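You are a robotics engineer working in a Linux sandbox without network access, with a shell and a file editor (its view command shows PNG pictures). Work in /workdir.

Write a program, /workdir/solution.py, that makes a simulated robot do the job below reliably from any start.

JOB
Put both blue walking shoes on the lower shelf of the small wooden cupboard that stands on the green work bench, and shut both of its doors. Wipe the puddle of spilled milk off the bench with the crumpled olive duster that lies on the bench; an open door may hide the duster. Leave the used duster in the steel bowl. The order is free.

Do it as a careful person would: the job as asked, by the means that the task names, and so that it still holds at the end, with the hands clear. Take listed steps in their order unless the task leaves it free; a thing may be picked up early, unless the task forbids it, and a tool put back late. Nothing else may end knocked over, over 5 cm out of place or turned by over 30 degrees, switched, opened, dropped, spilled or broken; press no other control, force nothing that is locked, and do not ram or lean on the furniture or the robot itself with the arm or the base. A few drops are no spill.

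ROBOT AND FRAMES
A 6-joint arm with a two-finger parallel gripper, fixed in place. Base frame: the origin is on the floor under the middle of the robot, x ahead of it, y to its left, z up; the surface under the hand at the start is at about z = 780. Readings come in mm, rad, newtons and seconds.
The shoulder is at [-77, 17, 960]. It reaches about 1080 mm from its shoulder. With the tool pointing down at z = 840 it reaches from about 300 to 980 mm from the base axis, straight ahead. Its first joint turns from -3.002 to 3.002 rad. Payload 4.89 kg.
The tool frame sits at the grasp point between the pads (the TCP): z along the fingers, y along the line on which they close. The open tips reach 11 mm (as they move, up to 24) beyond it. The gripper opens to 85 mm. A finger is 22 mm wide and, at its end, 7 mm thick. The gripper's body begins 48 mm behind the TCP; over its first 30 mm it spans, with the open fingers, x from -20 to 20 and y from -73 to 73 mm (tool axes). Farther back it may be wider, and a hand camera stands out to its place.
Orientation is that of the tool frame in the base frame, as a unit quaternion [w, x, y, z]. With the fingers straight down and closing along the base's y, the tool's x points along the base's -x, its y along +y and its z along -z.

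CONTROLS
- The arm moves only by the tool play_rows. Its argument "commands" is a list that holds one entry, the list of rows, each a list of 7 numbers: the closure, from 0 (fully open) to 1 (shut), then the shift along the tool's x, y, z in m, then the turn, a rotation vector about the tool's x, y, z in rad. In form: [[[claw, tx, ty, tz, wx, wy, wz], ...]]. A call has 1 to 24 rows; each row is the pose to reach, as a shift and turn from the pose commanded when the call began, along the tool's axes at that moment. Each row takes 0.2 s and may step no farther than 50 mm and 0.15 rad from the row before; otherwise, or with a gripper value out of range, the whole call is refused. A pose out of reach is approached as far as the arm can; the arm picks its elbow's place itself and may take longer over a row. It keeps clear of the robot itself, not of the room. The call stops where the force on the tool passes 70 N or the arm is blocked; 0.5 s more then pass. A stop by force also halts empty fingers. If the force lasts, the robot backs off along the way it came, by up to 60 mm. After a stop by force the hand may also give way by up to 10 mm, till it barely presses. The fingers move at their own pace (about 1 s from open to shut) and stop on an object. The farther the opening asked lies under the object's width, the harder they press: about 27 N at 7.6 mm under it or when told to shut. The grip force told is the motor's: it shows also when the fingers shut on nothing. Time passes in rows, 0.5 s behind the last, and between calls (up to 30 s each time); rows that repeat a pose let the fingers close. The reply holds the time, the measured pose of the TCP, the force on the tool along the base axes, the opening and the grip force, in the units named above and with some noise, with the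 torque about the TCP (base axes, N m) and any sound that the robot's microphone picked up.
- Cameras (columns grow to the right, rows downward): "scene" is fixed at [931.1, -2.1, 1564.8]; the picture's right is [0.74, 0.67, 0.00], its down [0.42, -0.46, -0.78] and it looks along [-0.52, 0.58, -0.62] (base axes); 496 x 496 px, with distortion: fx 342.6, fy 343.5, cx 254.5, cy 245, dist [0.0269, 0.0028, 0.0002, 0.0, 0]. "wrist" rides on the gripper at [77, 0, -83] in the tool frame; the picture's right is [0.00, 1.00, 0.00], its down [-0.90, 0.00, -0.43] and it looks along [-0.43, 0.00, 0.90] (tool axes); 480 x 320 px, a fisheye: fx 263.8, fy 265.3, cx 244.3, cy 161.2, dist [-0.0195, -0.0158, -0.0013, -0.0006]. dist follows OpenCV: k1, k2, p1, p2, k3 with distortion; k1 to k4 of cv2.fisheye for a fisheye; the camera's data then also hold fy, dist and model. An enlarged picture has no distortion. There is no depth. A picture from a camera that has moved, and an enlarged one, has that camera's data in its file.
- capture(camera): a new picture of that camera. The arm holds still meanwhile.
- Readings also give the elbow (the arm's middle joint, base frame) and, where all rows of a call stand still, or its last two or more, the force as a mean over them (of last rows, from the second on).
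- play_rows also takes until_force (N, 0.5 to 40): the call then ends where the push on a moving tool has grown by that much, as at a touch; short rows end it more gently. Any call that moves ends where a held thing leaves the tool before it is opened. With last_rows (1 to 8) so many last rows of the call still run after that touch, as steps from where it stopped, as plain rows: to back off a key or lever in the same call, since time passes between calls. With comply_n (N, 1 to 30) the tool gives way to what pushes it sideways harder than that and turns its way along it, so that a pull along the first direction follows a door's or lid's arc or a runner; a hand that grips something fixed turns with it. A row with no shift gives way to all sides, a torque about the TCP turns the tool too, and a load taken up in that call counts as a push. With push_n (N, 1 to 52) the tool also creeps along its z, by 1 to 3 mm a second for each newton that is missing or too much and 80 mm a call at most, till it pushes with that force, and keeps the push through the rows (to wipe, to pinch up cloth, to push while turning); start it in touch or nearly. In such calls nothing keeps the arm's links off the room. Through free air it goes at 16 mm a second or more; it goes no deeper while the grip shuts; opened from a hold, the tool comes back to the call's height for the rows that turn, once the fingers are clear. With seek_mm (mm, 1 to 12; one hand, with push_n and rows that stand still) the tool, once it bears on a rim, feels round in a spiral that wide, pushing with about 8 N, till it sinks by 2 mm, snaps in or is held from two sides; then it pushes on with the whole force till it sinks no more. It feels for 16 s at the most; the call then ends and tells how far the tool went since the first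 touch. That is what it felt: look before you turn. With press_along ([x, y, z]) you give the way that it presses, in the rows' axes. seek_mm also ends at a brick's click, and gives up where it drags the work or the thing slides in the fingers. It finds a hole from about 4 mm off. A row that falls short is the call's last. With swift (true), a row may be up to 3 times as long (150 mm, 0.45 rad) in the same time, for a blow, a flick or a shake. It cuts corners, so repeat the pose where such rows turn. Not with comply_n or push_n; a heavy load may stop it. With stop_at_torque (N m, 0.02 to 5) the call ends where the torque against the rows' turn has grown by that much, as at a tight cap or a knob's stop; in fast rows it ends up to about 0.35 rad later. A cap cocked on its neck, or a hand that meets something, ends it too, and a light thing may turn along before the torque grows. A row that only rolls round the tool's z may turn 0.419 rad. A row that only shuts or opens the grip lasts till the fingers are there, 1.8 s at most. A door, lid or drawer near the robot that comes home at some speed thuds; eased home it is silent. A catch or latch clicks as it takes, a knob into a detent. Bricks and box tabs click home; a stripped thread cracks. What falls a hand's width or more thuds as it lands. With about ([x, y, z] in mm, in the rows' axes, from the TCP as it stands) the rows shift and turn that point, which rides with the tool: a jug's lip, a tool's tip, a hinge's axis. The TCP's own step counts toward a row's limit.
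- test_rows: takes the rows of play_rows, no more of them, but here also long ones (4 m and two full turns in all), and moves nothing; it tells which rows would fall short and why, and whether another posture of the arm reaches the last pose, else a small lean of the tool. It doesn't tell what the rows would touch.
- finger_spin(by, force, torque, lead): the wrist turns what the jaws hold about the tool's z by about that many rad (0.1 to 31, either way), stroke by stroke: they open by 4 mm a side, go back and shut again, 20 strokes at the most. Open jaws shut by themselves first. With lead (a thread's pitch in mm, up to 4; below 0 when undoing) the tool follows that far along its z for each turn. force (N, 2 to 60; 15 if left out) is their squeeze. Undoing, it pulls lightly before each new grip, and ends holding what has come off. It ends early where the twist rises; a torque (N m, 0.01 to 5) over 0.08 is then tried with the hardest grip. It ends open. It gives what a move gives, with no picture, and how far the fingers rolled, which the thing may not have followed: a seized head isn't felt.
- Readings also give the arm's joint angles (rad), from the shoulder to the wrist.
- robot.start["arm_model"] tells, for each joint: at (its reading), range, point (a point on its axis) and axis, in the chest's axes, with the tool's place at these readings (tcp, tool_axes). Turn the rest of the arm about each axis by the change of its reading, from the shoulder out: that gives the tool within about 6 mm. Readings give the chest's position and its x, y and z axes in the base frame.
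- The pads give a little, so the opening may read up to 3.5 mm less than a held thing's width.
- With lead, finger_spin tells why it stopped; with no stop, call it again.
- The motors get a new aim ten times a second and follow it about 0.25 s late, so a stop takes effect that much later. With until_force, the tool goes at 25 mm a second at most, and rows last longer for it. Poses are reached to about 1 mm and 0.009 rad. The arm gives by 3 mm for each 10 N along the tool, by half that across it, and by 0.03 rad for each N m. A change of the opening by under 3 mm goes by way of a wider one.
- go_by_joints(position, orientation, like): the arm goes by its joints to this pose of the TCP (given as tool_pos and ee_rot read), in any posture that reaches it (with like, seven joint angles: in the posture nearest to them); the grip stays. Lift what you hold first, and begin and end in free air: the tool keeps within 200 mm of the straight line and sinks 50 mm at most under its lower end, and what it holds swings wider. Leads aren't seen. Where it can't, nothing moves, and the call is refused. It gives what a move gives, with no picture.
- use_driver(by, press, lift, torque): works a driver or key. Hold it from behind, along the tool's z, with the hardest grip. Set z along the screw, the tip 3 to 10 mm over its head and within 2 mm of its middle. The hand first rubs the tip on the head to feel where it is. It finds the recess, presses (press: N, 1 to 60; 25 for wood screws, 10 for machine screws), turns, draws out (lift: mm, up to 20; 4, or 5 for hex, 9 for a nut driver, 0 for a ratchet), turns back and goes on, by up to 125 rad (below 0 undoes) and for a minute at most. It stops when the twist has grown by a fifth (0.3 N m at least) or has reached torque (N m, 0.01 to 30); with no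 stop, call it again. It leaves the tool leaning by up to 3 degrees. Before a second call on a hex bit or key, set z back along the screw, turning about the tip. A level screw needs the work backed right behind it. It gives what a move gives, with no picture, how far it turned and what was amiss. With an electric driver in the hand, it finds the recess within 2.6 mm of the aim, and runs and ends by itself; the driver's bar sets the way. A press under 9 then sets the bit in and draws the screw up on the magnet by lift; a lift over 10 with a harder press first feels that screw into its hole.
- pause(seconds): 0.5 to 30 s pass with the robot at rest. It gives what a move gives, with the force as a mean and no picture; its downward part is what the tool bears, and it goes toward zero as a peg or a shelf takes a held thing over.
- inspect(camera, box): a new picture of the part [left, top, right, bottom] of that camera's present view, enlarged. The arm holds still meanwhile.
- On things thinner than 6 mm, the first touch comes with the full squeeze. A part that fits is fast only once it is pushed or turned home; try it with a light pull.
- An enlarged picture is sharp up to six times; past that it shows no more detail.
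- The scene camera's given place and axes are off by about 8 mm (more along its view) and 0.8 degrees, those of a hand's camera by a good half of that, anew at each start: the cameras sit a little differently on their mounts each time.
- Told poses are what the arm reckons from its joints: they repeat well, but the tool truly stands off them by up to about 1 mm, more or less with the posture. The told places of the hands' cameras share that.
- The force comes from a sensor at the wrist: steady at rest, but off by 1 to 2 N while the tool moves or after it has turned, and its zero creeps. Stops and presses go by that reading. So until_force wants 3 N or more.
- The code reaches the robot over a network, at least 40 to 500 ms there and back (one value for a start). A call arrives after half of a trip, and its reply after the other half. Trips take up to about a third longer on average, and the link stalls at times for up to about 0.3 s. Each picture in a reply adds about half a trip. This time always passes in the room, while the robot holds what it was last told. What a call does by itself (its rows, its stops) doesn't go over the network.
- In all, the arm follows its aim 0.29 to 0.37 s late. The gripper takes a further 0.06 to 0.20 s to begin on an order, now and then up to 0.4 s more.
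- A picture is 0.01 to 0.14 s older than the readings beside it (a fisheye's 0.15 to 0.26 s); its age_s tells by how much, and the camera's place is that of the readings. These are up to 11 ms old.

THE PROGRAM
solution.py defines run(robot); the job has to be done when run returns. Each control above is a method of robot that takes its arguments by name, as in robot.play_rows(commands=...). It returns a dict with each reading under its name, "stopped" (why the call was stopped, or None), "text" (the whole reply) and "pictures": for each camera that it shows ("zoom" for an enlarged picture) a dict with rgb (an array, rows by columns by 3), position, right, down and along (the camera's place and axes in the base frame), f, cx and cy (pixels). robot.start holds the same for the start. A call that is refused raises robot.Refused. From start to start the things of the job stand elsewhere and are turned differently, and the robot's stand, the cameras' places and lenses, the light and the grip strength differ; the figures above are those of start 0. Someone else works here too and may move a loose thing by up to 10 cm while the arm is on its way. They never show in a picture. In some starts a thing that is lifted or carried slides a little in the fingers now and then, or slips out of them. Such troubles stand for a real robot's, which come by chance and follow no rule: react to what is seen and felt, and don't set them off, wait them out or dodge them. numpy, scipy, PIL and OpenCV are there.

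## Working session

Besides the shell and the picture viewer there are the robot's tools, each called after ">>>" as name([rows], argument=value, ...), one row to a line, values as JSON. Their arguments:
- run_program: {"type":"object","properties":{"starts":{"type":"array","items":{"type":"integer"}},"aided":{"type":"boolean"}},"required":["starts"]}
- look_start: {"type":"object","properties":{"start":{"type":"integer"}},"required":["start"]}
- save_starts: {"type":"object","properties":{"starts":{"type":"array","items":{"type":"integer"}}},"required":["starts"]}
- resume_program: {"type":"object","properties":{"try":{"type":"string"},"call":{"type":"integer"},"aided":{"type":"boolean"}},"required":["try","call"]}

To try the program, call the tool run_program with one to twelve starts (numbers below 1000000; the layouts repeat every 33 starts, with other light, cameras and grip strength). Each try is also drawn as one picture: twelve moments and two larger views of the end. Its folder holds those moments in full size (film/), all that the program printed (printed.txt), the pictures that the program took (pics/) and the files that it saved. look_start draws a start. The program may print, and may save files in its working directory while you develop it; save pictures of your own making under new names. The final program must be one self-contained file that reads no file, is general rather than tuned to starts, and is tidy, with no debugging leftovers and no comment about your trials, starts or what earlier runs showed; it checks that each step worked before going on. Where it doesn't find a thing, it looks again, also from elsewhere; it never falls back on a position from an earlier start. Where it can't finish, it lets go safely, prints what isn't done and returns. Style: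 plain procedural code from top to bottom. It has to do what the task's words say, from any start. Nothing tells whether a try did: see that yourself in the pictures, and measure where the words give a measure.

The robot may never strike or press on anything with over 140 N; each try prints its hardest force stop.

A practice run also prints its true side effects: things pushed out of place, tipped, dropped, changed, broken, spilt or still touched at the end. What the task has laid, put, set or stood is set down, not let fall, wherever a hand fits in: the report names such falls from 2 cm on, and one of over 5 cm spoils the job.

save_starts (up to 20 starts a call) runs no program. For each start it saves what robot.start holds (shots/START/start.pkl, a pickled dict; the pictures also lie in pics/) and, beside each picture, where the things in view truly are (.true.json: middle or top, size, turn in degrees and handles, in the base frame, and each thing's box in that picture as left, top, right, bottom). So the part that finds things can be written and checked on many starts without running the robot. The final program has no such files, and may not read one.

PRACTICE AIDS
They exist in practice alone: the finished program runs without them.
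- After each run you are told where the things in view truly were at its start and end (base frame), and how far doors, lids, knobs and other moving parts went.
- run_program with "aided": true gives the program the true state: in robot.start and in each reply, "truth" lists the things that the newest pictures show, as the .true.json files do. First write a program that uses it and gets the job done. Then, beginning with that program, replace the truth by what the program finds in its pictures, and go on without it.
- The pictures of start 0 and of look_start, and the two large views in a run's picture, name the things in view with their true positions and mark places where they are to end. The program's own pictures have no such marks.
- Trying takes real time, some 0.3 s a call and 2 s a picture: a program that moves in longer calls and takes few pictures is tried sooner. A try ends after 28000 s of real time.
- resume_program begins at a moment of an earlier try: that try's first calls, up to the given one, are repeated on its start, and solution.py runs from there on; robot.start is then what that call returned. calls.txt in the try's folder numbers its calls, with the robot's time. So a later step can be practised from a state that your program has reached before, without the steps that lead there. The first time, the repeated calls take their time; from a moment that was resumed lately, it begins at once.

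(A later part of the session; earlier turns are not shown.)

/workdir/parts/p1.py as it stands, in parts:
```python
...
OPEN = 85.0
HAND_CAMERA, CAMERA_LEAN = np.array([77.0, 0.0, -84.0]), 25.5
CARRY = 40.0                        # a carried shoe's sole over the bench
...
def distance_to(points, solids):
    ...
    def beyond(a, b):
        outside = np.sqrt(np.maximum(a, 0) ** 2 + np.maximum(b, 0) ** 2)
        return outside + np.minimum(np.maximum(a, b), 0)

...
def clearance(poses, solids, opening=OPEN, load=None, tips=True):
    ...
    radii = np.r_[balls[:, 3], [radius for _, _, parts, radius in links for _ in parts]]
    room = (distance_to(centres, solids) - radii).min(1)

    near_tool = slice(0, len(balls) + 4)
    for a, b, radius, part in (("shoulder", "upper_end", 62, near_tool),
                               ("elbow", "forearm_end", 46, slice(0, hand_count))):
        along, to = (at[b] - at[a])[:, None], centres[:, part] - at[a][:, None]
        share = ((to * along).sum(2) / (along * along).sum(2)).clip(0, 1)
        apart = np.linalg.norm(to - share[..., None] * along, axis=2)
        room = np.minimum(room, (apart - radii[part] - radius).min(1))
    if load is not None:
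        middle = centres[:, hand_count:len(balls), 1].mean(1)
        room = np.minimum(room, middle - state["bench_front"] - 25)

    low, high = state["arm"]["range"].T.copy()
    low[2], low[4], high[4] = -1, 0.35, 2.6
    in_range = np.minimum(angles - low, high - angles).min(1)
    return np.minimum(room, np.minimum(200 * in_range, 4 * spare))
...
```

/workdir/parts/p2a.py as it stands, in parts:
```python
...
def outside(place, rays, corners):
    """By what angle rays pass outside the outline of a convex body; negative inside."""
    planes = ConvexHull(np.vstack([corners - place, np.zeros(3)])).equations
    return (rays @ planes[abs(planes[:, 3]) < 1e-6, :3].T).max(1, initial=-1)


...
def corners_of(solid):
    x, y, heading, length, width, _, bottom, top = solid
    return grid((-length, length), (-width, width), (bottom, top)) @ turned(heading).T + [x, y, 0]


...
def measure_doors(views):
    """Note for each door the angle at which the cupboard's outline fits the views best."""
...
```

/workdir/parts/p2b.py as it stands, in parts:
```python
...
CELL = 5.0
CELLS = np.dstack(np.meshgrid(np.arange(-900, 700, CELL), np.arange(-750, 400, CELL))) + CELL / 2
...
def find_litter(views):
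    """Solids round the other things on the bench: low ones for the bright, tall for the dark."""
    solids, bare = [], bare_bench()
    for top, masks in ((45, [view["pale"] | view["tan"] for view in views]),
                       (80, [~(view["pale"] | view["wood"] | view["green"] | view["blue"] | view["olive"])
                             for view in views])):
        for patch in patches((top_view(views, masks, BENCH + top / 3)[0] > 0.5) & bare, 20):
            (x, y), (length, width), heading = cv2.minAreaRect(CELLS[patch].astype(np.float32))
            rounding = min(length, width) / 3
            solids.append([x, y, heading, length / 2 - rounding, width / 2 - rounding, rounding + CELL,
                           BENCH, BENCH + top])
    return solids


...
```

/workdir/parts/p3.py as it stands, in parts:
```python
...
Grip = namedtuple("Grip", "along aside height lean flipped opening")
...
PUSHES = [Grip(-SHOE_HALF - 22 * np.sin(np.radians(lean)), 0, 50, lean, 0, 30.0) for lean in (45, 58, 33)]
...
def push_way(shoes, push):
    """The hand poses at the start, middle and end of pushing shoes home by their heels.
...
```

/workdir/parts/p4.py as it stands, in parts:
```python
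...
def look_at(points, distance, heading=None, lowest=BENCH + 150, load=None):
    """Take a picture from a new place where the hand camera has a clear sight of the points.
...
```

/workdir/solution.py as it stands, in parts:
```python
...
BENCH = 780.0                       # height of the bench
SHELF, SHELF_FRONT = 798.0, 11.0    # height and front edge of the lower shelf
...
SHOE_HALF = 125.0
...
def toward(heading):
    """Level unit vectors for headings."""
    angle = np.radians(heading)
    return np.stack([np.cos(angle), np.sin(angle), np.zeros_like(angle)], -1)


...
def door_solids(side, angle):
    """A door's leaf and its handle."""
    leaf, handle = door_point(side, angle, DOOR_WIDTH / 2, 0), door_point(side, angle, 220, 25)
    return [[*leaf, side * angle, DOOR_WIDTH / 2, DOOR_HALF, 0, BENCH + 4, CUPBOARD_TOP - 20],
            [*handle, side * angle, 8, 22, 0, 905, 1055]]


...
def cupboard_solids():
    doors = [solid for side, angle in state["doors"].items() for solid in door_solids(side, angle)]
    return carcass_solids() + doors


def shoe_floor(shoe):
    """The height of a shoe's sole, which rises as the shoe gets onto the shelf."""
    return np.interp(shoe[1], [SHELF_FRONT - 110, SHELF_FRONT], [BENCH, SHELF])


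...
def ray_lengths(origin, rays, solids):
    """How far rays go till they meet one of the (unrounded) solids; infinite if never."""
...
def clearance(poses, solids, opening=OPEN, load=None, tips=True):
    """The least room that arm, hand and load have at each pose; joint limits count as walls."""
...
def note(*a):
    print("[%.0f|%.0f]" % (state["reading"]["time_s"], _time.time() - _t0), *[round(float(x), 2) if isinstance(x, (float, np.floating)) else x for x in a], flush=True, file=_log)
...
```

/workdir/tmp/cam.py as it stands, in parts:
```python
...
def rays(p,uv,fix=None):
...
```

```bash
cd /workdir && cat parts/p4.py parts/p5.py parts/p9.py; cat tmp/debug.py; cat tmp/bench.py
```

```text
# ---------------------------------------------------------------- looking

BENCH_PLACES = [(0, -300), (-380, -330), (300, -330), (-620, -280), (-150, -480), (150, -130)]


def snap(load=None):
    """A picture from the hand camera, once the arm is at rest; a held duster is masked out."""
    keep(state["robot"].pause(seconds=0.5))
    view = view_of(state["robot"].capture(camera="wrist"), "wrist")
    if load is not None:
        cloth = ndimage.binary_opening(view["olive"] | view["wood"], disc(5))
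        view["free"] &= ~ndimage.binary_dilation(cloth, disc(17))
    return view


def look_at(points, distance, heading=None, lowest=BENCH + 150, load=None):
    """Take a picture from a new place where the hand camera has a clear sight of the points.

    With a load in the fingers, the camera looks past it on one side."""
    points = np.atleast_2d(points)
    ways = grid(np.arange(0, 360, 15), (-25, -10, 0, 10, 25, 40, 55),
                distance * np.array([0.8, 1, 1.25]), (0,) if load is None else (-0.6, 0.6))
    poses = np.column_stack([np.zeros((len(ways), 3)), ways[:, :2]])
    sight = hand_axes(poses + [0, 0, 0, 0, 10])[..., 2] + ways[:, 3:] * toward(ways[:, 0] + 90)
    cameras = points.mean(0) - ways[:, 2:3] * sight / np.linalg.norm(sight, axis=1, keepdims=True)
    poses[:, :3] = cameras - hand_axes(poses) @ HAND_CAMERA
    hidden = ray_lengths(cameras[:, None], points - cameras[:, None], cupboard_solids()) < 1
    place, axes = tool_now()
    same_sight = np.linalg.norm((cameras - place - axes @ HAND_CAMERA)[:, :2], axis=1) < 110
    cost = (0.25 * apart(unwound(poses), hand_now()) + 5 * abs(ways[:, 1] + 10)
            + abs(ways[:, 2] - distance) + 3000 * hidden.mean(1) + 300 * same_sight)
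    if heading is not None:
        cost += 3 * abs(wrapped(ways[:, 0] - heading))
    usable = (clearance(poses, room_solids(), width_now(), load) > 25) & (poses[:, 2] >= lowest)
    for pose in poses[usable][np.argsort(cost[usable])[:4]]:
        if travel(pose, load):
            break
    return snap(load)


def find_cupboard(start):
    """Find the cupboard roughly, with the hand raised over it. Tells whether it is found."""
    views = [view_of(start, camera) for camera in ("scene", "wrist")]
    raised = hand_now()
    raised[2] = CUPBOARD_TOP + 90
    follow(raised)
    for turn in (0, 90, -90, 180):
        if search_cupboard(views) > 0.75:
            return True
        state.update(origin=np.zeros(3), yaw=0.0)
        follow(raised + [0, 0, 0, turn, 15])
        views.append(snap())
    return search_cupboard(views) > 0.65


def survey(start):
    """Measure the hand camera's mount, the cupboard and the bench. Tells whether that worked."""
    views = [view_of(start, "wrist")]
    sights = [(0, -60, 90), (-330, -300, 150), (-20, -380, 90), (250, -300, 30),
              (-200, -100, 120), (200, -100, 60)]
    for count, (x, y, heading) in enumerate(sights, 1):
        views.append(look_at([x, y, BENCH], 650, heading, CUPBOARD_TOP + 60))
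        if count >= 4:
            calibrate(views)
            fit_cupboard(views, (0.04, 0.015))
            state["surveyed"] = fit_cupboard(views, (0.008, 0.003)) > 0.8
        if state["surveyed"]:
            state["bench_front"] = find_bench_front(views)
            state["shoes"] = sum(find_shoes(views), [])
            state["bowl"] = find_bowl(views)
            state["litter"] = find_litter(views)
            state["likely"] = {find_bowl: state["bowl"], find_duster: find_duster(views),
                               find_puddle: find_puddle(views)}
            return True
    return False


def middle_of(cells):
    return np.reshape(cells, (-1, 2)).mean(0)


def locate(finder, load=None):
    """Look for a thing where it was last seen, then all over the bench, till two looks agree."""
    def look(place):
        return finder([look_at([*middle_of(place), BENCH + 20], 430, lowest=BENCH + 230, load=load)])

    last = state["likely"][finder]
    for place in ([] if last is None else [last, last]) + BENCH_PLACES:
        for _ in range(3):
            place = look(place)
            if place is None:
                break
            if last is not None and np.linalg.norm(middle_of(place) - middle_of(last)) < 30:
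                state["likely"][finder] = place
                return place
            last = place
    return None


def locate_bowl(load=None):
    """Look for the bowl and note its place. Tells whether it is found."""
    bowl = locate(find_bowl, load)
    state["bowl"] = state["bowl"] if bowl is None else bowl
    return bowl is not None


# ---------------------------------------------------------------- the shoes

def locate_shoes():
    """Look where each shoe was last seen, then everywhere. Tells whether both are found."""
    def points_of(shoe):
        spine = [[*shoe[:2], shoe_floor(shoe) + 60] + along * toward(shoe[2]) for along in (-125, 0, 125)]
        return np.minimum(spine, [np.inf, 180, np.inf])

    found, hints = [], 0
    shelf = [np.array([x, 150, 90]) for x in (-120, 120)]
    bench = [np.array([x, y, 90]) for x, y in BENCH_PLACES]
    places = sorted(state["shoes"], key=lambda shoe: -shoe[1]) + bench[:3] + shelf + bench[3:]
    while places and len(found) < 2:
        place = places.pop(0)
        if stands_apart(place, found):
            sure, hinted = find_shoes([look_at(points_of(place), 500)])
            found += [shoe for shoe in sure if stands_apart(shoe, found)]
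            hinted = [shoe for shoe in hinted if stands_apart(shoe, found) and hints < 6]
            places, hints = hinted + places, hints + len(hinted)
    state["shoes"] = found[:2] if len(found) >= 2 else state["shoes"]
    return len(found) >= 2


def draw_back(solids, opening):
    """Open the fingers, and take them off the shoe between them."""
    set_opening(opening)
    follow(way_in(hand_now(), solids, opening)[0], 25)


def take_shoe(shoe, grip):
    """Grip a shoe, unless it has been moved. Tells whether the fingers hold it."""
    others = others_of(shoe)
    solids, pose = room_solids(others), grip_poses(shoe, grip, shoe_floor(shoe))
    before = way_in(pose, solids, grip.opening)[0][0]
    if not travel(before):
        return False
    seen, fit = fit_shoe([shoe_sample(snap())], shoe, others, (0.03, 0.012, 0.005))
    note("hover", shoe, seen, fit)
    if fit < 0.35 or np.linalg.norm((seen - shoe) * [1, 1, 2]) > 25:
        return False
    aim = grip_poses(seen, grip, shoe_floor(seen)) if fit > 0.8 else pose
    set_opening(grip.opening)
    if follow(before + aim - pose) and follow(aim, 10, until_force=7):
        set_opening(0)
        if grip.opening - 32 < width_now() < grip.opening - 8 and width_now() > 1.5:
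            return True
    draw_back(solids, grip.opening)
    return False


def carry_shoe(shoe, grip, route):
    """Carry the held shoe along the route, and set it down where the hand gets to."""
    held, lifted = width_now(), hand_now()
    lifted[2] = route[0, 2]
    going = follow(lifted, 15)
    for pose in route[1:]:
        at_shelf = shoe_back(held_shoe(pose, grip)) > SHELF_FRONT - 30
        going = going and width_now() > held - 12 and \
            follow(pose, 24, **({"until_force": 8} if at_shelf else {}))
    pose = hand_now()
    place = held_shoe(pose, grip)
    note("carried", going, place, held, width_now())
    if width_now() > 1.5:
        pose[2] = shoe_floor(place) + grip.height - 14
        follow(pose, 3.5, until_force=4)
    draw_back(room_solids(others_of(shoe)), grip.opening)
    state["shoes"] = others_of(shoe) + [place]


def push_shoe(shoe):
    """Push a shoe that stands on the shelf in by its heel. Tells whether there is room for that."""
    solids = room_solids(others_of(shoe))
    rooms = room_to_push(shoe, solids)[:, 0].clip(max=15)
    if shoe[1] < SHELF_FRONT - 60 or abs(wrapped(shoe[2] - 90)) > 40 or rooms.max() < 3 \
            or room_beside(pushed_home(shoe)[None], solids) < -5:
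        return False
    push = PUSHES[rooms.argmax()]
    start, _, end = push_way(shoe, push)
    set_opening(push.opening)
    if travel(start):
        follow(end, 10, until_force=10)
        state["shoes"] = others_of(shoe) + [held_shoe(hand_now(), push)]
        follow(start) or follow(start)
    set_opening(OPEN)
    return True


def shelve_shoes():
    """Look, make one move, and look again, till both shoes are seen to stand well inside."""
    for _ in range(24):
        if not locate_shoes():
            return False
        note("shoes", *state["shoes"])
        left = [shoe for shoe in state["shoes"] if shoe_front(shoe) < STOWED]
        if not left:
            return True
        if not any(push_shoe(shoe) for shoe in left):
            move = plan_move(left)
            note("move", *(move and (move[0], tuple(round(x) for x in move[1]), held_shoe(move[2][-1], move[1]), len(move[2])) or ()))
            if move is None:
                return False
            if take_shoe(*move[:2]):
                carry_shoe(*move)
            else:
                state["failed"].append(move[:2])
            set_opening(OPEN)
    return False


# ---------------------------------------------------------------- the doors

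def door_poses(side, angles, ways, out=5.0, along=0.0):
    """Hand poses with the shut fingertips just off a door's outer face, near its free edge.

    A way is (heading at the open door, heading at the shut one, tilt, height, radius)."""
    first, last, tilt, height, radius = ways.T
    share = np.clip(angles / max(state["doors"][side], 1), 0, 1)
    tips = door_point(side, angles, radius + along, DOOR_HALF + out)
    poses = np.column_stack(np.broadcast_arrays(*tips.T, height, last + share * (first - last), tilt))
    return shifted(poses, -22 * hand_axes(poses)[..., 2])


def shut_door(side):
    """Push a door round with the fingertips, and ease it into its catch."""
    angle = state["doors"][side]
    ways = grid(np.arange(40, 141, 10), np.arange(50, 131, 10), (55, 40, 68), (1100, 1160), (248, 235))
    rest = room_solids(doors=False) + door_solids(-side, state["doors"][-side])
    room = np.min([clearance(door_poses(side, angle, ways, 35, along), room_solids(), 0)
                   for along in (0, 70)], 0)
    for part in np.linspace(angle, 0, 8):
        poses = door_poses(side, part, ways)
        room = np.min([room, clearance(poses, rest, 0),
                       clearance(poses, door_solids(side, part), 0, tips=False) + 8], 0)
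    cost = abs(ways - [90, 90, 55, 1100, 248]) @ [0.3, 0.3, 0.5, 0.1, 0.5] - 5 * np.minimum(room, 16)
    way = ways[[cost.argmin()]]
    note("door", side, angle, way, room[cost.argmin()])
    if room[cost.argmin()] < 3 or not travel(door_poses(side, angle, way, 35, 70)[0]):
        return
    follow(door_poses(side, angle, way, 35))
    swing = door_poses(side, np.r_[np.arange(angle, 4, -2.0), np.arange(4, -4, -0.4)], way)
    play(fine_turns([*between(hand_now(), swing[0], 10)[1:], *swing[1:]]), until_force=10)
    note("tip", tool_now()[0] + 22 * tool_now()[1][:, 2])
    follow(shifted(hand_now(), -70 * tool_now()[1][:, 2]))


def shut_doors():
    """Shut each door that is seen to stand open. Tells whether both are seen shut."""
    set_opening(0)
    for _ in range(5):
        measure_doors([look_at([[x, -60, BENCH] for x in (-200, 0, 200)] + [[0, -260, BENCH]], 600, 90)])
        note("doors", state["doors"])
        open_doors = [side for side, angle in state["doors"].items() if angle > 3]
        if not open_doors:
            return True
        shut_door(open_doors[0])
    return False


# ---------------------------------------------------------------- the duster

HANGING = np.array([[0.0, 0.0, 70.0, 65.0]])     # a ball in the tool frame round the held duster
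CLOTH_LIFT = 165.0                               # a height of the hand at which the duster hangs free
OVER_BENCH, OVER_BOWL = BENCH + CLOTH_LIFT, BOWL_RIM + CLOTH_LIFT


def pointing_down(points, solids, opening):
    """The heading and tilt with which the hand, about upright, has room at all the points; or None."""
    ways = grid(np.arange(0, 360, 15), (0, -10, 10, -20, 20))
    poses = [unwound(np.column_stack([np.tile(point, (len(ways), 1)), ways])) for point in points]
    room = np.min([clearance(each, solids, opening, tips=False) for each in poses], 0)
    cost = 0.03 * apart(poses[0], hand_now()) + 2 * abs(ways[:, 1]) - 4 * np.minimum(room, 24)
    note("down", ways[cost.argmin()], room[cost.argmin()])
    return ways[np.where(room > 0, cost, np.inf).argmin()] if room.max() > 0 else None


def move_to_height(height, step=42.0, **options):
    pose = hand_now()
    pose[2] = height
    return follow(pose, step, **options)


def holds_something():
    return state["opening"] == 0 and width_now() > 0.8


def pinch_place(cells):
    """The middle of the duster's cells, or the cell nearest to it that leaves room beside the bowl."""
    cost = np.linalg.norm(cells - middle_of(cells), axis=1)
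    return cells[(cost + 10 * np.maximum(45 - from_rim(cells), 0)).argmin()]


def pinch(place, floor):
    """Lower the open fingers onto cloth, shut them just over the floor, and lift them."""
    above = [*place, floor + 90, *hand_now()[3:]]
    if follow(above) and move_to_height(floor + 15, 12, until_force=12):
        move_to_height(floor + 26)
        set_opening(0)
    move_to_height(floor + CLOTH_LIFT, 25)
    note("pinched", width_now())


def hover_over(place, floor):
    """Bring the open hand over a place, turned so that it can go down. Tells whether it is there."""
    points = [[*place, floor + 190], [*place, floor + 15]]
    for solids in (room_solids() + state["litter"], room_solids()):
        way = pointing_down(points, solids, OPEN)
        if way is not None:
            return travel([*points[0], *way])
    return False


def take_off_rim():
    """Pinch up cloth that lies over the bowl's rim. Tells whether there is any."""
    view = look_at([*state["bowl"], BOWL_RIM], 400, lowest=BENCH + 230)
    olive = top_view([view], [view["olive"] & ~view["wood"]], BOWL_RIM + 10)[0]
    found = patches((olive > 0.55) & (abs(from_rim(CELLS)) < 25), 25)
    if found and hover_over(middle_of(CELLS[found[0]]), BOWL_RIM + 2):
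        pinch(middle_of(CELLS[found[0]]), BOWL_RIM + 2)
    return bool(found)


def take_duster():
    """Pinch the duster up, unless it is held. Tells whether the fingers hold it."""
    for _ in range(6):
        if holds_something():
            return True
        set_opening(OPEN)
        cells = locate(find_duster)
        if cells is None:
            if state["bowl"] is None or not take_off_rim():
                return False
        elif hover_over(pinch_place(cells), BENCH):
            seen = find_duster([snap()])
            note("duster", pinch_place(cells), seen is not None and pinch_place(seen))
            if seen is not None and np.linalg.norm(pinch_place(seen) - pinch_place(cells)) < 25:
                pinch(pinch_place(seen), BENCH)
    return holds_something()


def spiral(middle, radius, rounds):
    """Points that wind from a middle out to a radius and back, so many times, clear of the bowl."""
    turns = (radius - 12) / 20 + 0.8
    done, points = 0.0, []
    while done < 2 * turns * rounds:
        out = min(12 + 20 * (turns - abs(done % (2 * turns) - turns)), radius)
        points.append(middle + out * toward(360 * done)[:2])
        done += 12 / (2 * np.pi * out)
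    if state["bowl"] is not None:
        away = np.array(points) - state["bowl"]
        far = np.linalg.norm(away, axis=1, keepdims=True)
        points = state["bowl"] + away * np.maximum((BOWL_RADIUS + 35) / far, 1)
    return np.maximum(points, [-np.inf, state["bench_front"] + 40])


def rub(cells, rounds):
    """Press the duster on the bench and rub it over the cells. Tells whether that went well."""
    middle = (cells.min(0) + cells.max(0)) / 2
    points = spiral(middle, np.clip(np.linalg.norm(cells - middle, axis=1).max() + 8, 30, 80), rounds)
    places = [[*points[0], OVER_BENCH]] + [[*point, BENCH + 26] for point in points[::3]]
    way = pointing_down(places, room_solids(), 0)
    if way is None or not (travel([*places[0], *way], HANGING) and holds_something()):
        return False
    move_to_height(BENCH + 45, 30)
    move_to_height(BENCH + 15, 6, until_force=4)
    height, down = hand_now()[2], -UP @ tool_now()[1]
    note("rub", middle, height, len(points))
    done = height < BENCH + 42 and holds_something() and \
        play([[*point, height, *way] for point in points], push_n=4, press_along=down.tolist())
    move_to_height(OVER_BENCH, 30)
    return done and holds_something()


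def milk_left(puddle):
    """The cells round the puddle's place that no look shows clean; a lamp's glint moves on."""
    left = np.linalg.norm(CELLS - middle_of(puddle), axis=2) < 115
    left &= bare_bench() & (from_rim(CELLS) > 30)
    for _ in range(4):
        view = look_at([*middle_of(puddle), BENCH], 380, hand_now()[3] + 45, BENCH + 200, HANGING)
        milk, seen = top_view([view], [view["smear"]], BENCH)
        left &= ~seen | ndimage.binary_dilation(milk > 0.3)
        note("milk", left.sum(), (left & seen).sum(), middle_of(CELLS[left]) if left.any() else "")
        if not left.any():
            break
    return CELLS[left]


def wipe_puddle():
    """Wipe, look, and wipe again where milk is left. Tells whether the bench is seen clean."""
    set_opening(OPEN)
    locate_bowl()
    puddle = locate(find_puddle)
    if puddle is None:
        return False
    note("puddle", middle_of(puddle), len(puddle), "bowl", state["bowl"])
    milk = puddle
    for attempt in range(6):
        if not take_duster():
            return False
        if rub(milk, 2 if milk is puddle else 1):
            milk = milk_left(puddle)
            if len(milk) <= 2 * attempt:
                return True
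    return False


def let_go():
    """Open the fingers a little, and lift the hand off what they held."""
    set_opening(min(width_now() + 40, OPEN))
    move_to_height(OVER_BOWL, 15)
    set_opening(OPEN)


def lies_in_bowl():
    """Look whether the duster lies in the bowl, with no part of it hanging out."""
    for _ in range(3):
        views = [look_at([*state["bowl"], BENCH + 20], 430, lowest=BENCH + 230)]
        bowl = find_bowl(views, empty=False)
        if bowl is not None and np.linalg.norm(bowl - state["bowl"]) < 120:
            state["bowl"] = state["likely"][find_bowl] = bowl
            olive = top_view(views, [views[0]["olive"] & ~views[0]["wood"]], BOWL_RIM - 20)[0]
            hanging = (olive > 0.5) & (abs(from_rim(CELLS) - 30) < 20) & bare_bench()
            note("in bowl", bowl, olive[from_rim(CELLS) < -30].mean(), area_of(hanging))
            if olive[from_rim(CELLS) < -30].mean() > 0.12 and area_of(hanging) < 1000:
                return True
    return False


def stow_duster():
    """Lay the duster on the bowl's bottom. Tells whether it is seen to lie there."""
    for _ in range(5):
        if not (take_duster() and locate_bowl(HANGING)):
            return False
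        bowl = state["bowl"]
        note("bowl", bowl)
        beside = [solid for solid in room_solids() if solid[7] != BOWL_RIM]
        way = pointing_down([[*bowl, OVER_BOWL], [*bowl, BENCH + 30]], beside, 45)
        if way is None or not (travel([*bowl, OVER_BOWL, *way], HANGING) and holds_something()):
            continue
        move_to_height(BOWL_RIM + 45, 12)
        move_to_height(BENCH + 36, 8, until_force=4)
        if hand_now()[2] > BENCH + 50:
            move_to_height(OVER_BOWL, 20)
            continue
        let_go()
        if lies_in_bowl():
            return True
    return False


# ---------------------------------------------------------------- the job

def run(robot):
    start = robot.start
    state.update(robot=robot, reading=start, opening=OPEN, arm=measure_arm(start), mount=np.zeros(6),
                 origin=np.zeros(3), yaw=0.0, surveyed=False, doors={}, bench_front=-500.0, bowl=None,
                 shoes=[], litter=[], failed=[], green={}, random=np.random.default_rng(0))
    shelved = shut = wiped = stowed = False
    try:
        if find_cupboard(start) and survey(start):
            note("survey", state["origin"], state["yaw"], *state["doors"].values(), state["mount"][:3], np.degrees(state["mount"][3:]), state["bench_front"], state["shoes"], state["bowl"], len(state["litter"]))
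            if state["bowl"] is None:
                locate_bowl()
            shelved = shelve_shoes()
            shut = shelved and shut_doors()
            wiped = wipe_puddle()
            stowed = stow_duster()
    except robot.Refused as refusal:
        print("The robot refused a call:", refusal)
    if holds_something():
        move_to_height(BENCH + 26, 8, until_force=4)
        let_go()
    for done, step in ((shelved, "putting both shoes on the lower shelf"), (shut, "shutting both doors"),
                       (wiped, "wiping up the milk"), (stowed, "leaving the duster in the bowl")):
        if not done:
            print("Not done:", step)


# DEBUG
import time as _time
np.set_printoptions(precision=1, suppress=True, linewidth=220)
_log = open('log.txt', 'w')
_t0 = _time.time()
def note(*a):
    print("[%.0f|%.0f]" % (state["reading"]["time_s"], _time.time() - _t0), *[round(float(x), 2) if isinstance(x, (float, np.floating)) else x for x in a], flush=True, file=_log)
def keep(reading):
    state["reading"] = reading
    if reading["stopped"] or reading.get("heard"):
        note("   !", hand_now(), "w", reading["width"], reading["contact_force"], (reading["stopped"] or "").replace("the force on the tool changed by as much as was asked", "TOUCH").split(";")[0][:130], reading.get("heard") or "")
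    return reading
_travel = travel
def travel(goal, load=None):
    ok = _travel(goal, load)
    if not ok: note("   travel failed", goal, hand_now())
    return ok
# ortho crops of the puddle's place: first picture before, darkest-of-last-looks after
exec(open('/workdir/tmp/load.py').read())
def ortho(v,xs,ys):
    p=v['picture']; place,axes=camera_of(v)
    P=np.dstack([*np.meshgrid(xs,ys),np.full((len(ys),len(xs)),BENCH)])
    d=(P-place)@axes; r=np.hypot(d[...,0],d[...,1])+1e-9; th=np.arctan2(r,d[...,2])
    k=p['dist']; td=th*(1+k[0]*th**2+k[1]*th**4+k[2]*th**6+k[3]*th**8)
    u=(p['cx']+p['f']*td*d[...,0]/r).astype(np.float32); w=(p['cy']+p['fy']*td*d[...,1]/r).astype(np.float32)
    im=cv2.remap(p['rgb'],u,w,cv2.INTER_LINEAR)
    cloth=ndimage.binary_dilation(ndimage.binary_opening(v['olive']|v['wood'],disc(5)),disc(13))
    ok=cv2.remap((v['free']&~cloth).astype(np.uint8),u,w,cv2.INTER_NEAREST)>0
    return im,ok&(th<1.0)
tiles=[]
for r in sys.argv[1:]:
    s=int(r.split('start')[1])%33; d,T,o,yaw=true_frame(s); fresh(d); state.update(origin=o,yaw=yaw,doors={-1:0.,1:0.})
    fs=sorted(glob.glob(r+'/pics/*_wrist.png')); file_view(fs[0])
    xs,ys=np.arange(-420,-60,1.0),np.arange(-220,-550,-1.0)
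    num=lambda f:int(f.split('/')[-1][:3])
    k=max(i for i in range(1,len(fs)) if num(fs[i])-num(fs[i-1])>=20 )
    out=np.zeros((len(ys),len(xs),3),np.uint8); done=np.zeros(out.shape[:2],bool); best=np.full(done.shape,1e9)
    for f in fs[k:]:
        state['reading']={'width':85 if f==fs[-1] else 0}
        v=file_view(f); im,ok=ortho(v,xs,ys)
        far=np.linalg.norm(np.dstack(np.meshgrid(xs,ys))-camera_of(v)[0][:2],axis=2)+3000*cv2.GaussianBlur((im.mean(2)>np.median(im.mean(2)[ok])*1.35).astype(np.float32),(0,0),20) if ok.any() else best
        use=ok&(far<best); out[use]=im[use]; best[use]=far[use]
    out=np.ascontiguousarray(out); cv2.circle(out,(180,162),45,(255,0,0),1); cv2.putText(out,r.split('/')[-1],(4,16),0,0.55,(255,255,0),1); tiles.append(out)
while len(tiles)%4: tiles.append(tiles[0]*0)
cv2.imwrite('/workdir/tmp/a.png',np.vstack([np.hstack(tiles[i:i+4]) for i in range(0,len(tiles),4)])[...,::-1])
```

```bash
cd /workdir && cat > tmp/final.sh <<'EOF'
#!/bin/bash
cd /workdir; cat parts/p*.py | grep -v '^\s*note(' > solution.py; python3 -c "import ast;ast.parse(open('solution.py').read())" && wc -l solution.py
EOF
bash tmp/final.sh; grep -n "note" solution.py; python3 -m pyflakes solution.py 2>&1 | head; awk 'length>105{print FILENAME": "FNR": "length}' solution.py
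python3 - <<'EOF'
import ast,re,builtins
src=open('/workdir/solution.py').read()
t=ast.parse(src)
names=[]
for n in t.body:
    if isinstance(n,ast.FunctionDef): names.append(n.name)
    elif isinstance(n,ast.Assign):
        for x in ast.walk(n.targets[0]):
            if isinstance(x,ast.Name): names.append(x.id)
    elif isinstance(n,(ast.Import,ast.ImportFrom)):
        names+= [a.asname or a.name for a in n.names]
loads={x.id for x in ast.walk(t) if isinstance(x,ast.Name) and isinstance(x.ctx,ast.Load)}
print("unused top-level:",[n for n in names if n not in loads])
for f in ast.walk(t):
    if isinstance(f,ast.FunctionDef):
        st={x.id for x in ast.walk(f) if isinstance(x,ast.Name) and isinstance(x.ctx,ast.Store)}|{a.arg for a in f.args.args}
        ld={x.id for x in ast.walk(f) if isinstance(x,ast.Name) and isinstance(x.ctx,ast.Load)}
        u=st-ld-{'_'}
        if u: print(f.name,u)
        sh=st&set(names)
        if sh: print("shadows",f.name,sh)
allst={x.id for x in ast.walk(t) if isinstance(x,ast.Name) and isinstance(x.ctx,ast.Store)}|{a.arg for f in ast.walk(t) if isinstance(f,(ast.FunctionDef,ast.Lambda)) for a in f.args.args}|{f.name for f in ast.walk(t) if isinstance(f,ast.FunctionDef)}|set(names)|set(dir(builtins))
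print("undefined:",loads-allst)
EOF
```

```text
1533 solution.py
1169:    """Look for the bowl and note its place. Tells whether it is found."""
python3.13: No module named pyflakes
solution.py: 608: 106
solution.py: 661: 106
solution.py: 707: 106
solution.py: 817: 106
solution.py: 851: 106
solution.py: 926: 107
solution.py: 1180: 106
unused top-level: ['CAMERA_LEAN', 'run']
shadows distance_to {'outside'}
shadows clearance {'apart'}
shadows beyond {'outside'}
undefined: {'values', 'refusal', 'options'}
```

```bash
cd /workdir && python3 - <<'EOF'
import re
def sub(f,a,b):
    s=open(f).read(); assert s.count(a)==1,(f,a,s.count(a)); open(f,'w').write(s.replace(a,b))
sub('parts/p1.py','HAND_CAMERA, CAMERA_LEAN = np.array([77.0, 0.0, -84.0]), 25.5','HAND_CAMERA = np.array([77.0, 0.0, -84.0])')
sub('parts/p1.py','''        outside = np.sqrt(np.maximum(a, 0) ** 2 + np.maximum(b, 0) ** 2)
        return outside + np.minimum(np.maximum(a, b), 0)''','''        gap = np.sqrt(np.maximum(a, 0) ** 2 + np.maximum(b, 0) ** 2)
        return gap + np.minimum(np.maximum(a, b), 0)''')
sub('parts/p1.py','''        apart = np.linalg.norm(to - share[..., None] * along, axis=2)
        room = np.minimum(room, (apart - radii[part] - radius).min(1))''','''        gap = np.linalg.norm(to - share[..., None] * along, axis=2)
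        room = np.minimum(room, (gap - radii[part] - radius).min(1))''')
EOF
bash tmp/final.sh; awk 'length>104{print FNR": "$0}' solution.py
```

```text
1533 solution.py
608:             misses += [((outside(place, rays, corners_of(door_solids(side, angle)[0])) < 0) != wood).sum()
661:         good = (rays[:, 2] < -0.4) & (length > 0) & (ray_lengths(place, rays, cupboard_solids()) > length)
707:                        (80, [~(view["pale"] | view["wood"] | view["green"] | view["blue"] | view["olive"])
817:     around, shoes = np.dstack([*np.mgrid[-28:29, -28:29][::-1] * CELL, np.full((57, 57), SHELF + 20)]), []
823:             guesses += [np.r_[CELLS.reshape(-1, 2)[score.argmax()], heading + flip] for flip in (0, 180)]
851: PUSHES = [Grip(-SHOE_HALF - 22 * np.sin(np.radians(lean)), 0, 50, lean, 0, 30.0) for lean in (45, 58, 33)]
863:     poses[..., 2:] = [floor + grip.height, 180 * grip.flipped, -grip.lean if grip.flipped else grip.lean]
926:     return np.array([np.min([clearance(poses, solids, push.opening) for poses in push_way(shoes, push)], 0)
1180:         spine = [[*shoe[:2], shoe_floor(shoe) + 60] + along * toward(shoe[2]) for along in (-125, 0, 125)]
1318:         measure_doors([look_at([[x, -60, BENCH] for x in (-200, 0, 200)] + [[0, -260, BENCH]], 600, 90)])
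1530:     for done, step in ((shelved, "putting both shoes on the lower shelf"), (shut, "shutting both doors"),
```

```bash
cd /workdir && python3 - <<'EOF'
def sub(f,a,b):
    s=open(f).read(); assert s.count(a)==1,(f,a,s.count(a)); open(f,'w').write(s.replace(a,b))
sub('parts/p2a.py','''            misses += [((outside(place, rays, corners_of(door_solids(side, angle)[0])) < 0) != wood).sum()
                       for angle in angles]''','''            leaves = [corners_of(door_solids(side, angle)[0]) for angle in angles]
            misses += [((outside(place, rays, leaf) < 0) != wood).sum() for leaf in leaves]''')
sub('parts/p2b.py','''        good = (rays[:, 2] < -0.4) & (length > 0) & (ray_lengths(place, rays, cupboard_solids()) > length)
''','''        good = (rays[:, 2] < -0.4) & (length > 0)
        good &= ray_lengths(place, rays, cupboard_solids()) > length
''')
sub('parts/p2b.py','''    for top, masks in ((45, [view["pale"] | view["tan"] for view in views]),
                       (80, [~(view["pale"] | view["wood"] | view["green"] | view["blue"] | view["olive"])
                             for view in views])):
''','''    bright = [view["pale"] | view["tan"] for view in views]
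    dark = [~(view["pale"] | view["wood"] | view["green"] | view["blue"] | view["olive"])
            for view in views]
    for top, masks in ((45, bright), (80, dark)):
''')
sub('parts/p2b.py','''    around, shoes = np.dstack([*np.mgrid[-28:29, -28:29][::-1] * CELL, np.full((57, 57), SHELF + 20)]), []
''','''    around = np.dstack([*np.mgrid[-28:29, -28:29][::-1] * CELL, np.full((57, 57), SHELF + 20)])
    shoes = []
''')
sub('parts/p2b.py','''            guesses += [np.r_[CELLS.reshape(-1, 2)[score.argmax()], heading + flip] for flip in (0, 180)]
''','''            middle = CELLS.reshape(-1, 2)[score.argmax()]
            guesses += [np.r_[middle, heading + flip] for flip in (0, 180)]
''')
sub('parts/p3.py','''PUSHES = [Grip(-SHOE_HALF - 22 * np.sin(np.radians(lean)), 0, 50, lean, 0, 30.0) for lean in (45, 58, 33)]''','''PUSHES = [Grip(-SHOE_HALF - 22 * np.sin(np.radians(lean)), 0, 50, lean, 0, 30.0)
          for lean in (45, 58, 33)]''')
sub('parts/p3.py','''    poses[..., 2:] = [floor + grip.height, 180 * grip.flipped, -grip.lean if grip.flipped else grip.lean]
''','''    tilt = -grip.lean if grip.flipped else grip.lean
    poses[..., 2:] = [floor + grip.height, 180 * grip.flipped, tilt]
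''')
sub('parts/p3.py','''    return np.array([np.min([clearance(poses, solids, push.opening) for poses in push_way(shoes, push)], 0)
                     for push in PUSHES])''','''    return np.min([[clearance(poses, solids, push.opening) for poses in push_way(shoes, push)]
                   for push in PUSHES], 1)''')
sub('parts/p4.py','''        spine = [[*shoe[:2], shoe_floor(shoe) + 60] + along * toward(shoe[2]) for along in (-125, 0, 125)]
''','''        middle = [*shoe[:2], shoe_floor(shoe) + 60]
        spine = [middle + along * toward(shoe[2]) for along in (-SHOE_HALF, 0, SHOE_HALF)]
''')
sub('parts/p4.py','''    for _ in range(5):
        measure_doors([look_at([[x, -60, BENCH] for x in (-200, 0, 200)] + [[0, -260, BENCH]], 600, 90)])
''','''    front = [[x, -60, BENCH] for x in (-200, 0, 200)] + [[0, -260, BENCH]]
    for _ in range(5):
        measure_doors([look_at(front, 600, 90)])
''')
sub('parts/p9.py','''    for done, step in ((shelved, "putting both shoes on the lower shelf"), (shut, "shutting both doors"),
                       (wiped, "wiping up the milk"), (stowed, "leaving the duster in the bowl")):''','''    for done, step in ((shelved, "putting both shoes on the lower shelf"),
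                       (shut, "shutting both doors"), (wiped, "wiping up the milk"),
                       (stowed, "leaving the duster in the bowl")):''')
EOF
bash tmp/final.sh; awk 'length>104{print FNR": "$0}' solution.py; python3 -c "
import solution"
```

```text
1542 solution.py
```

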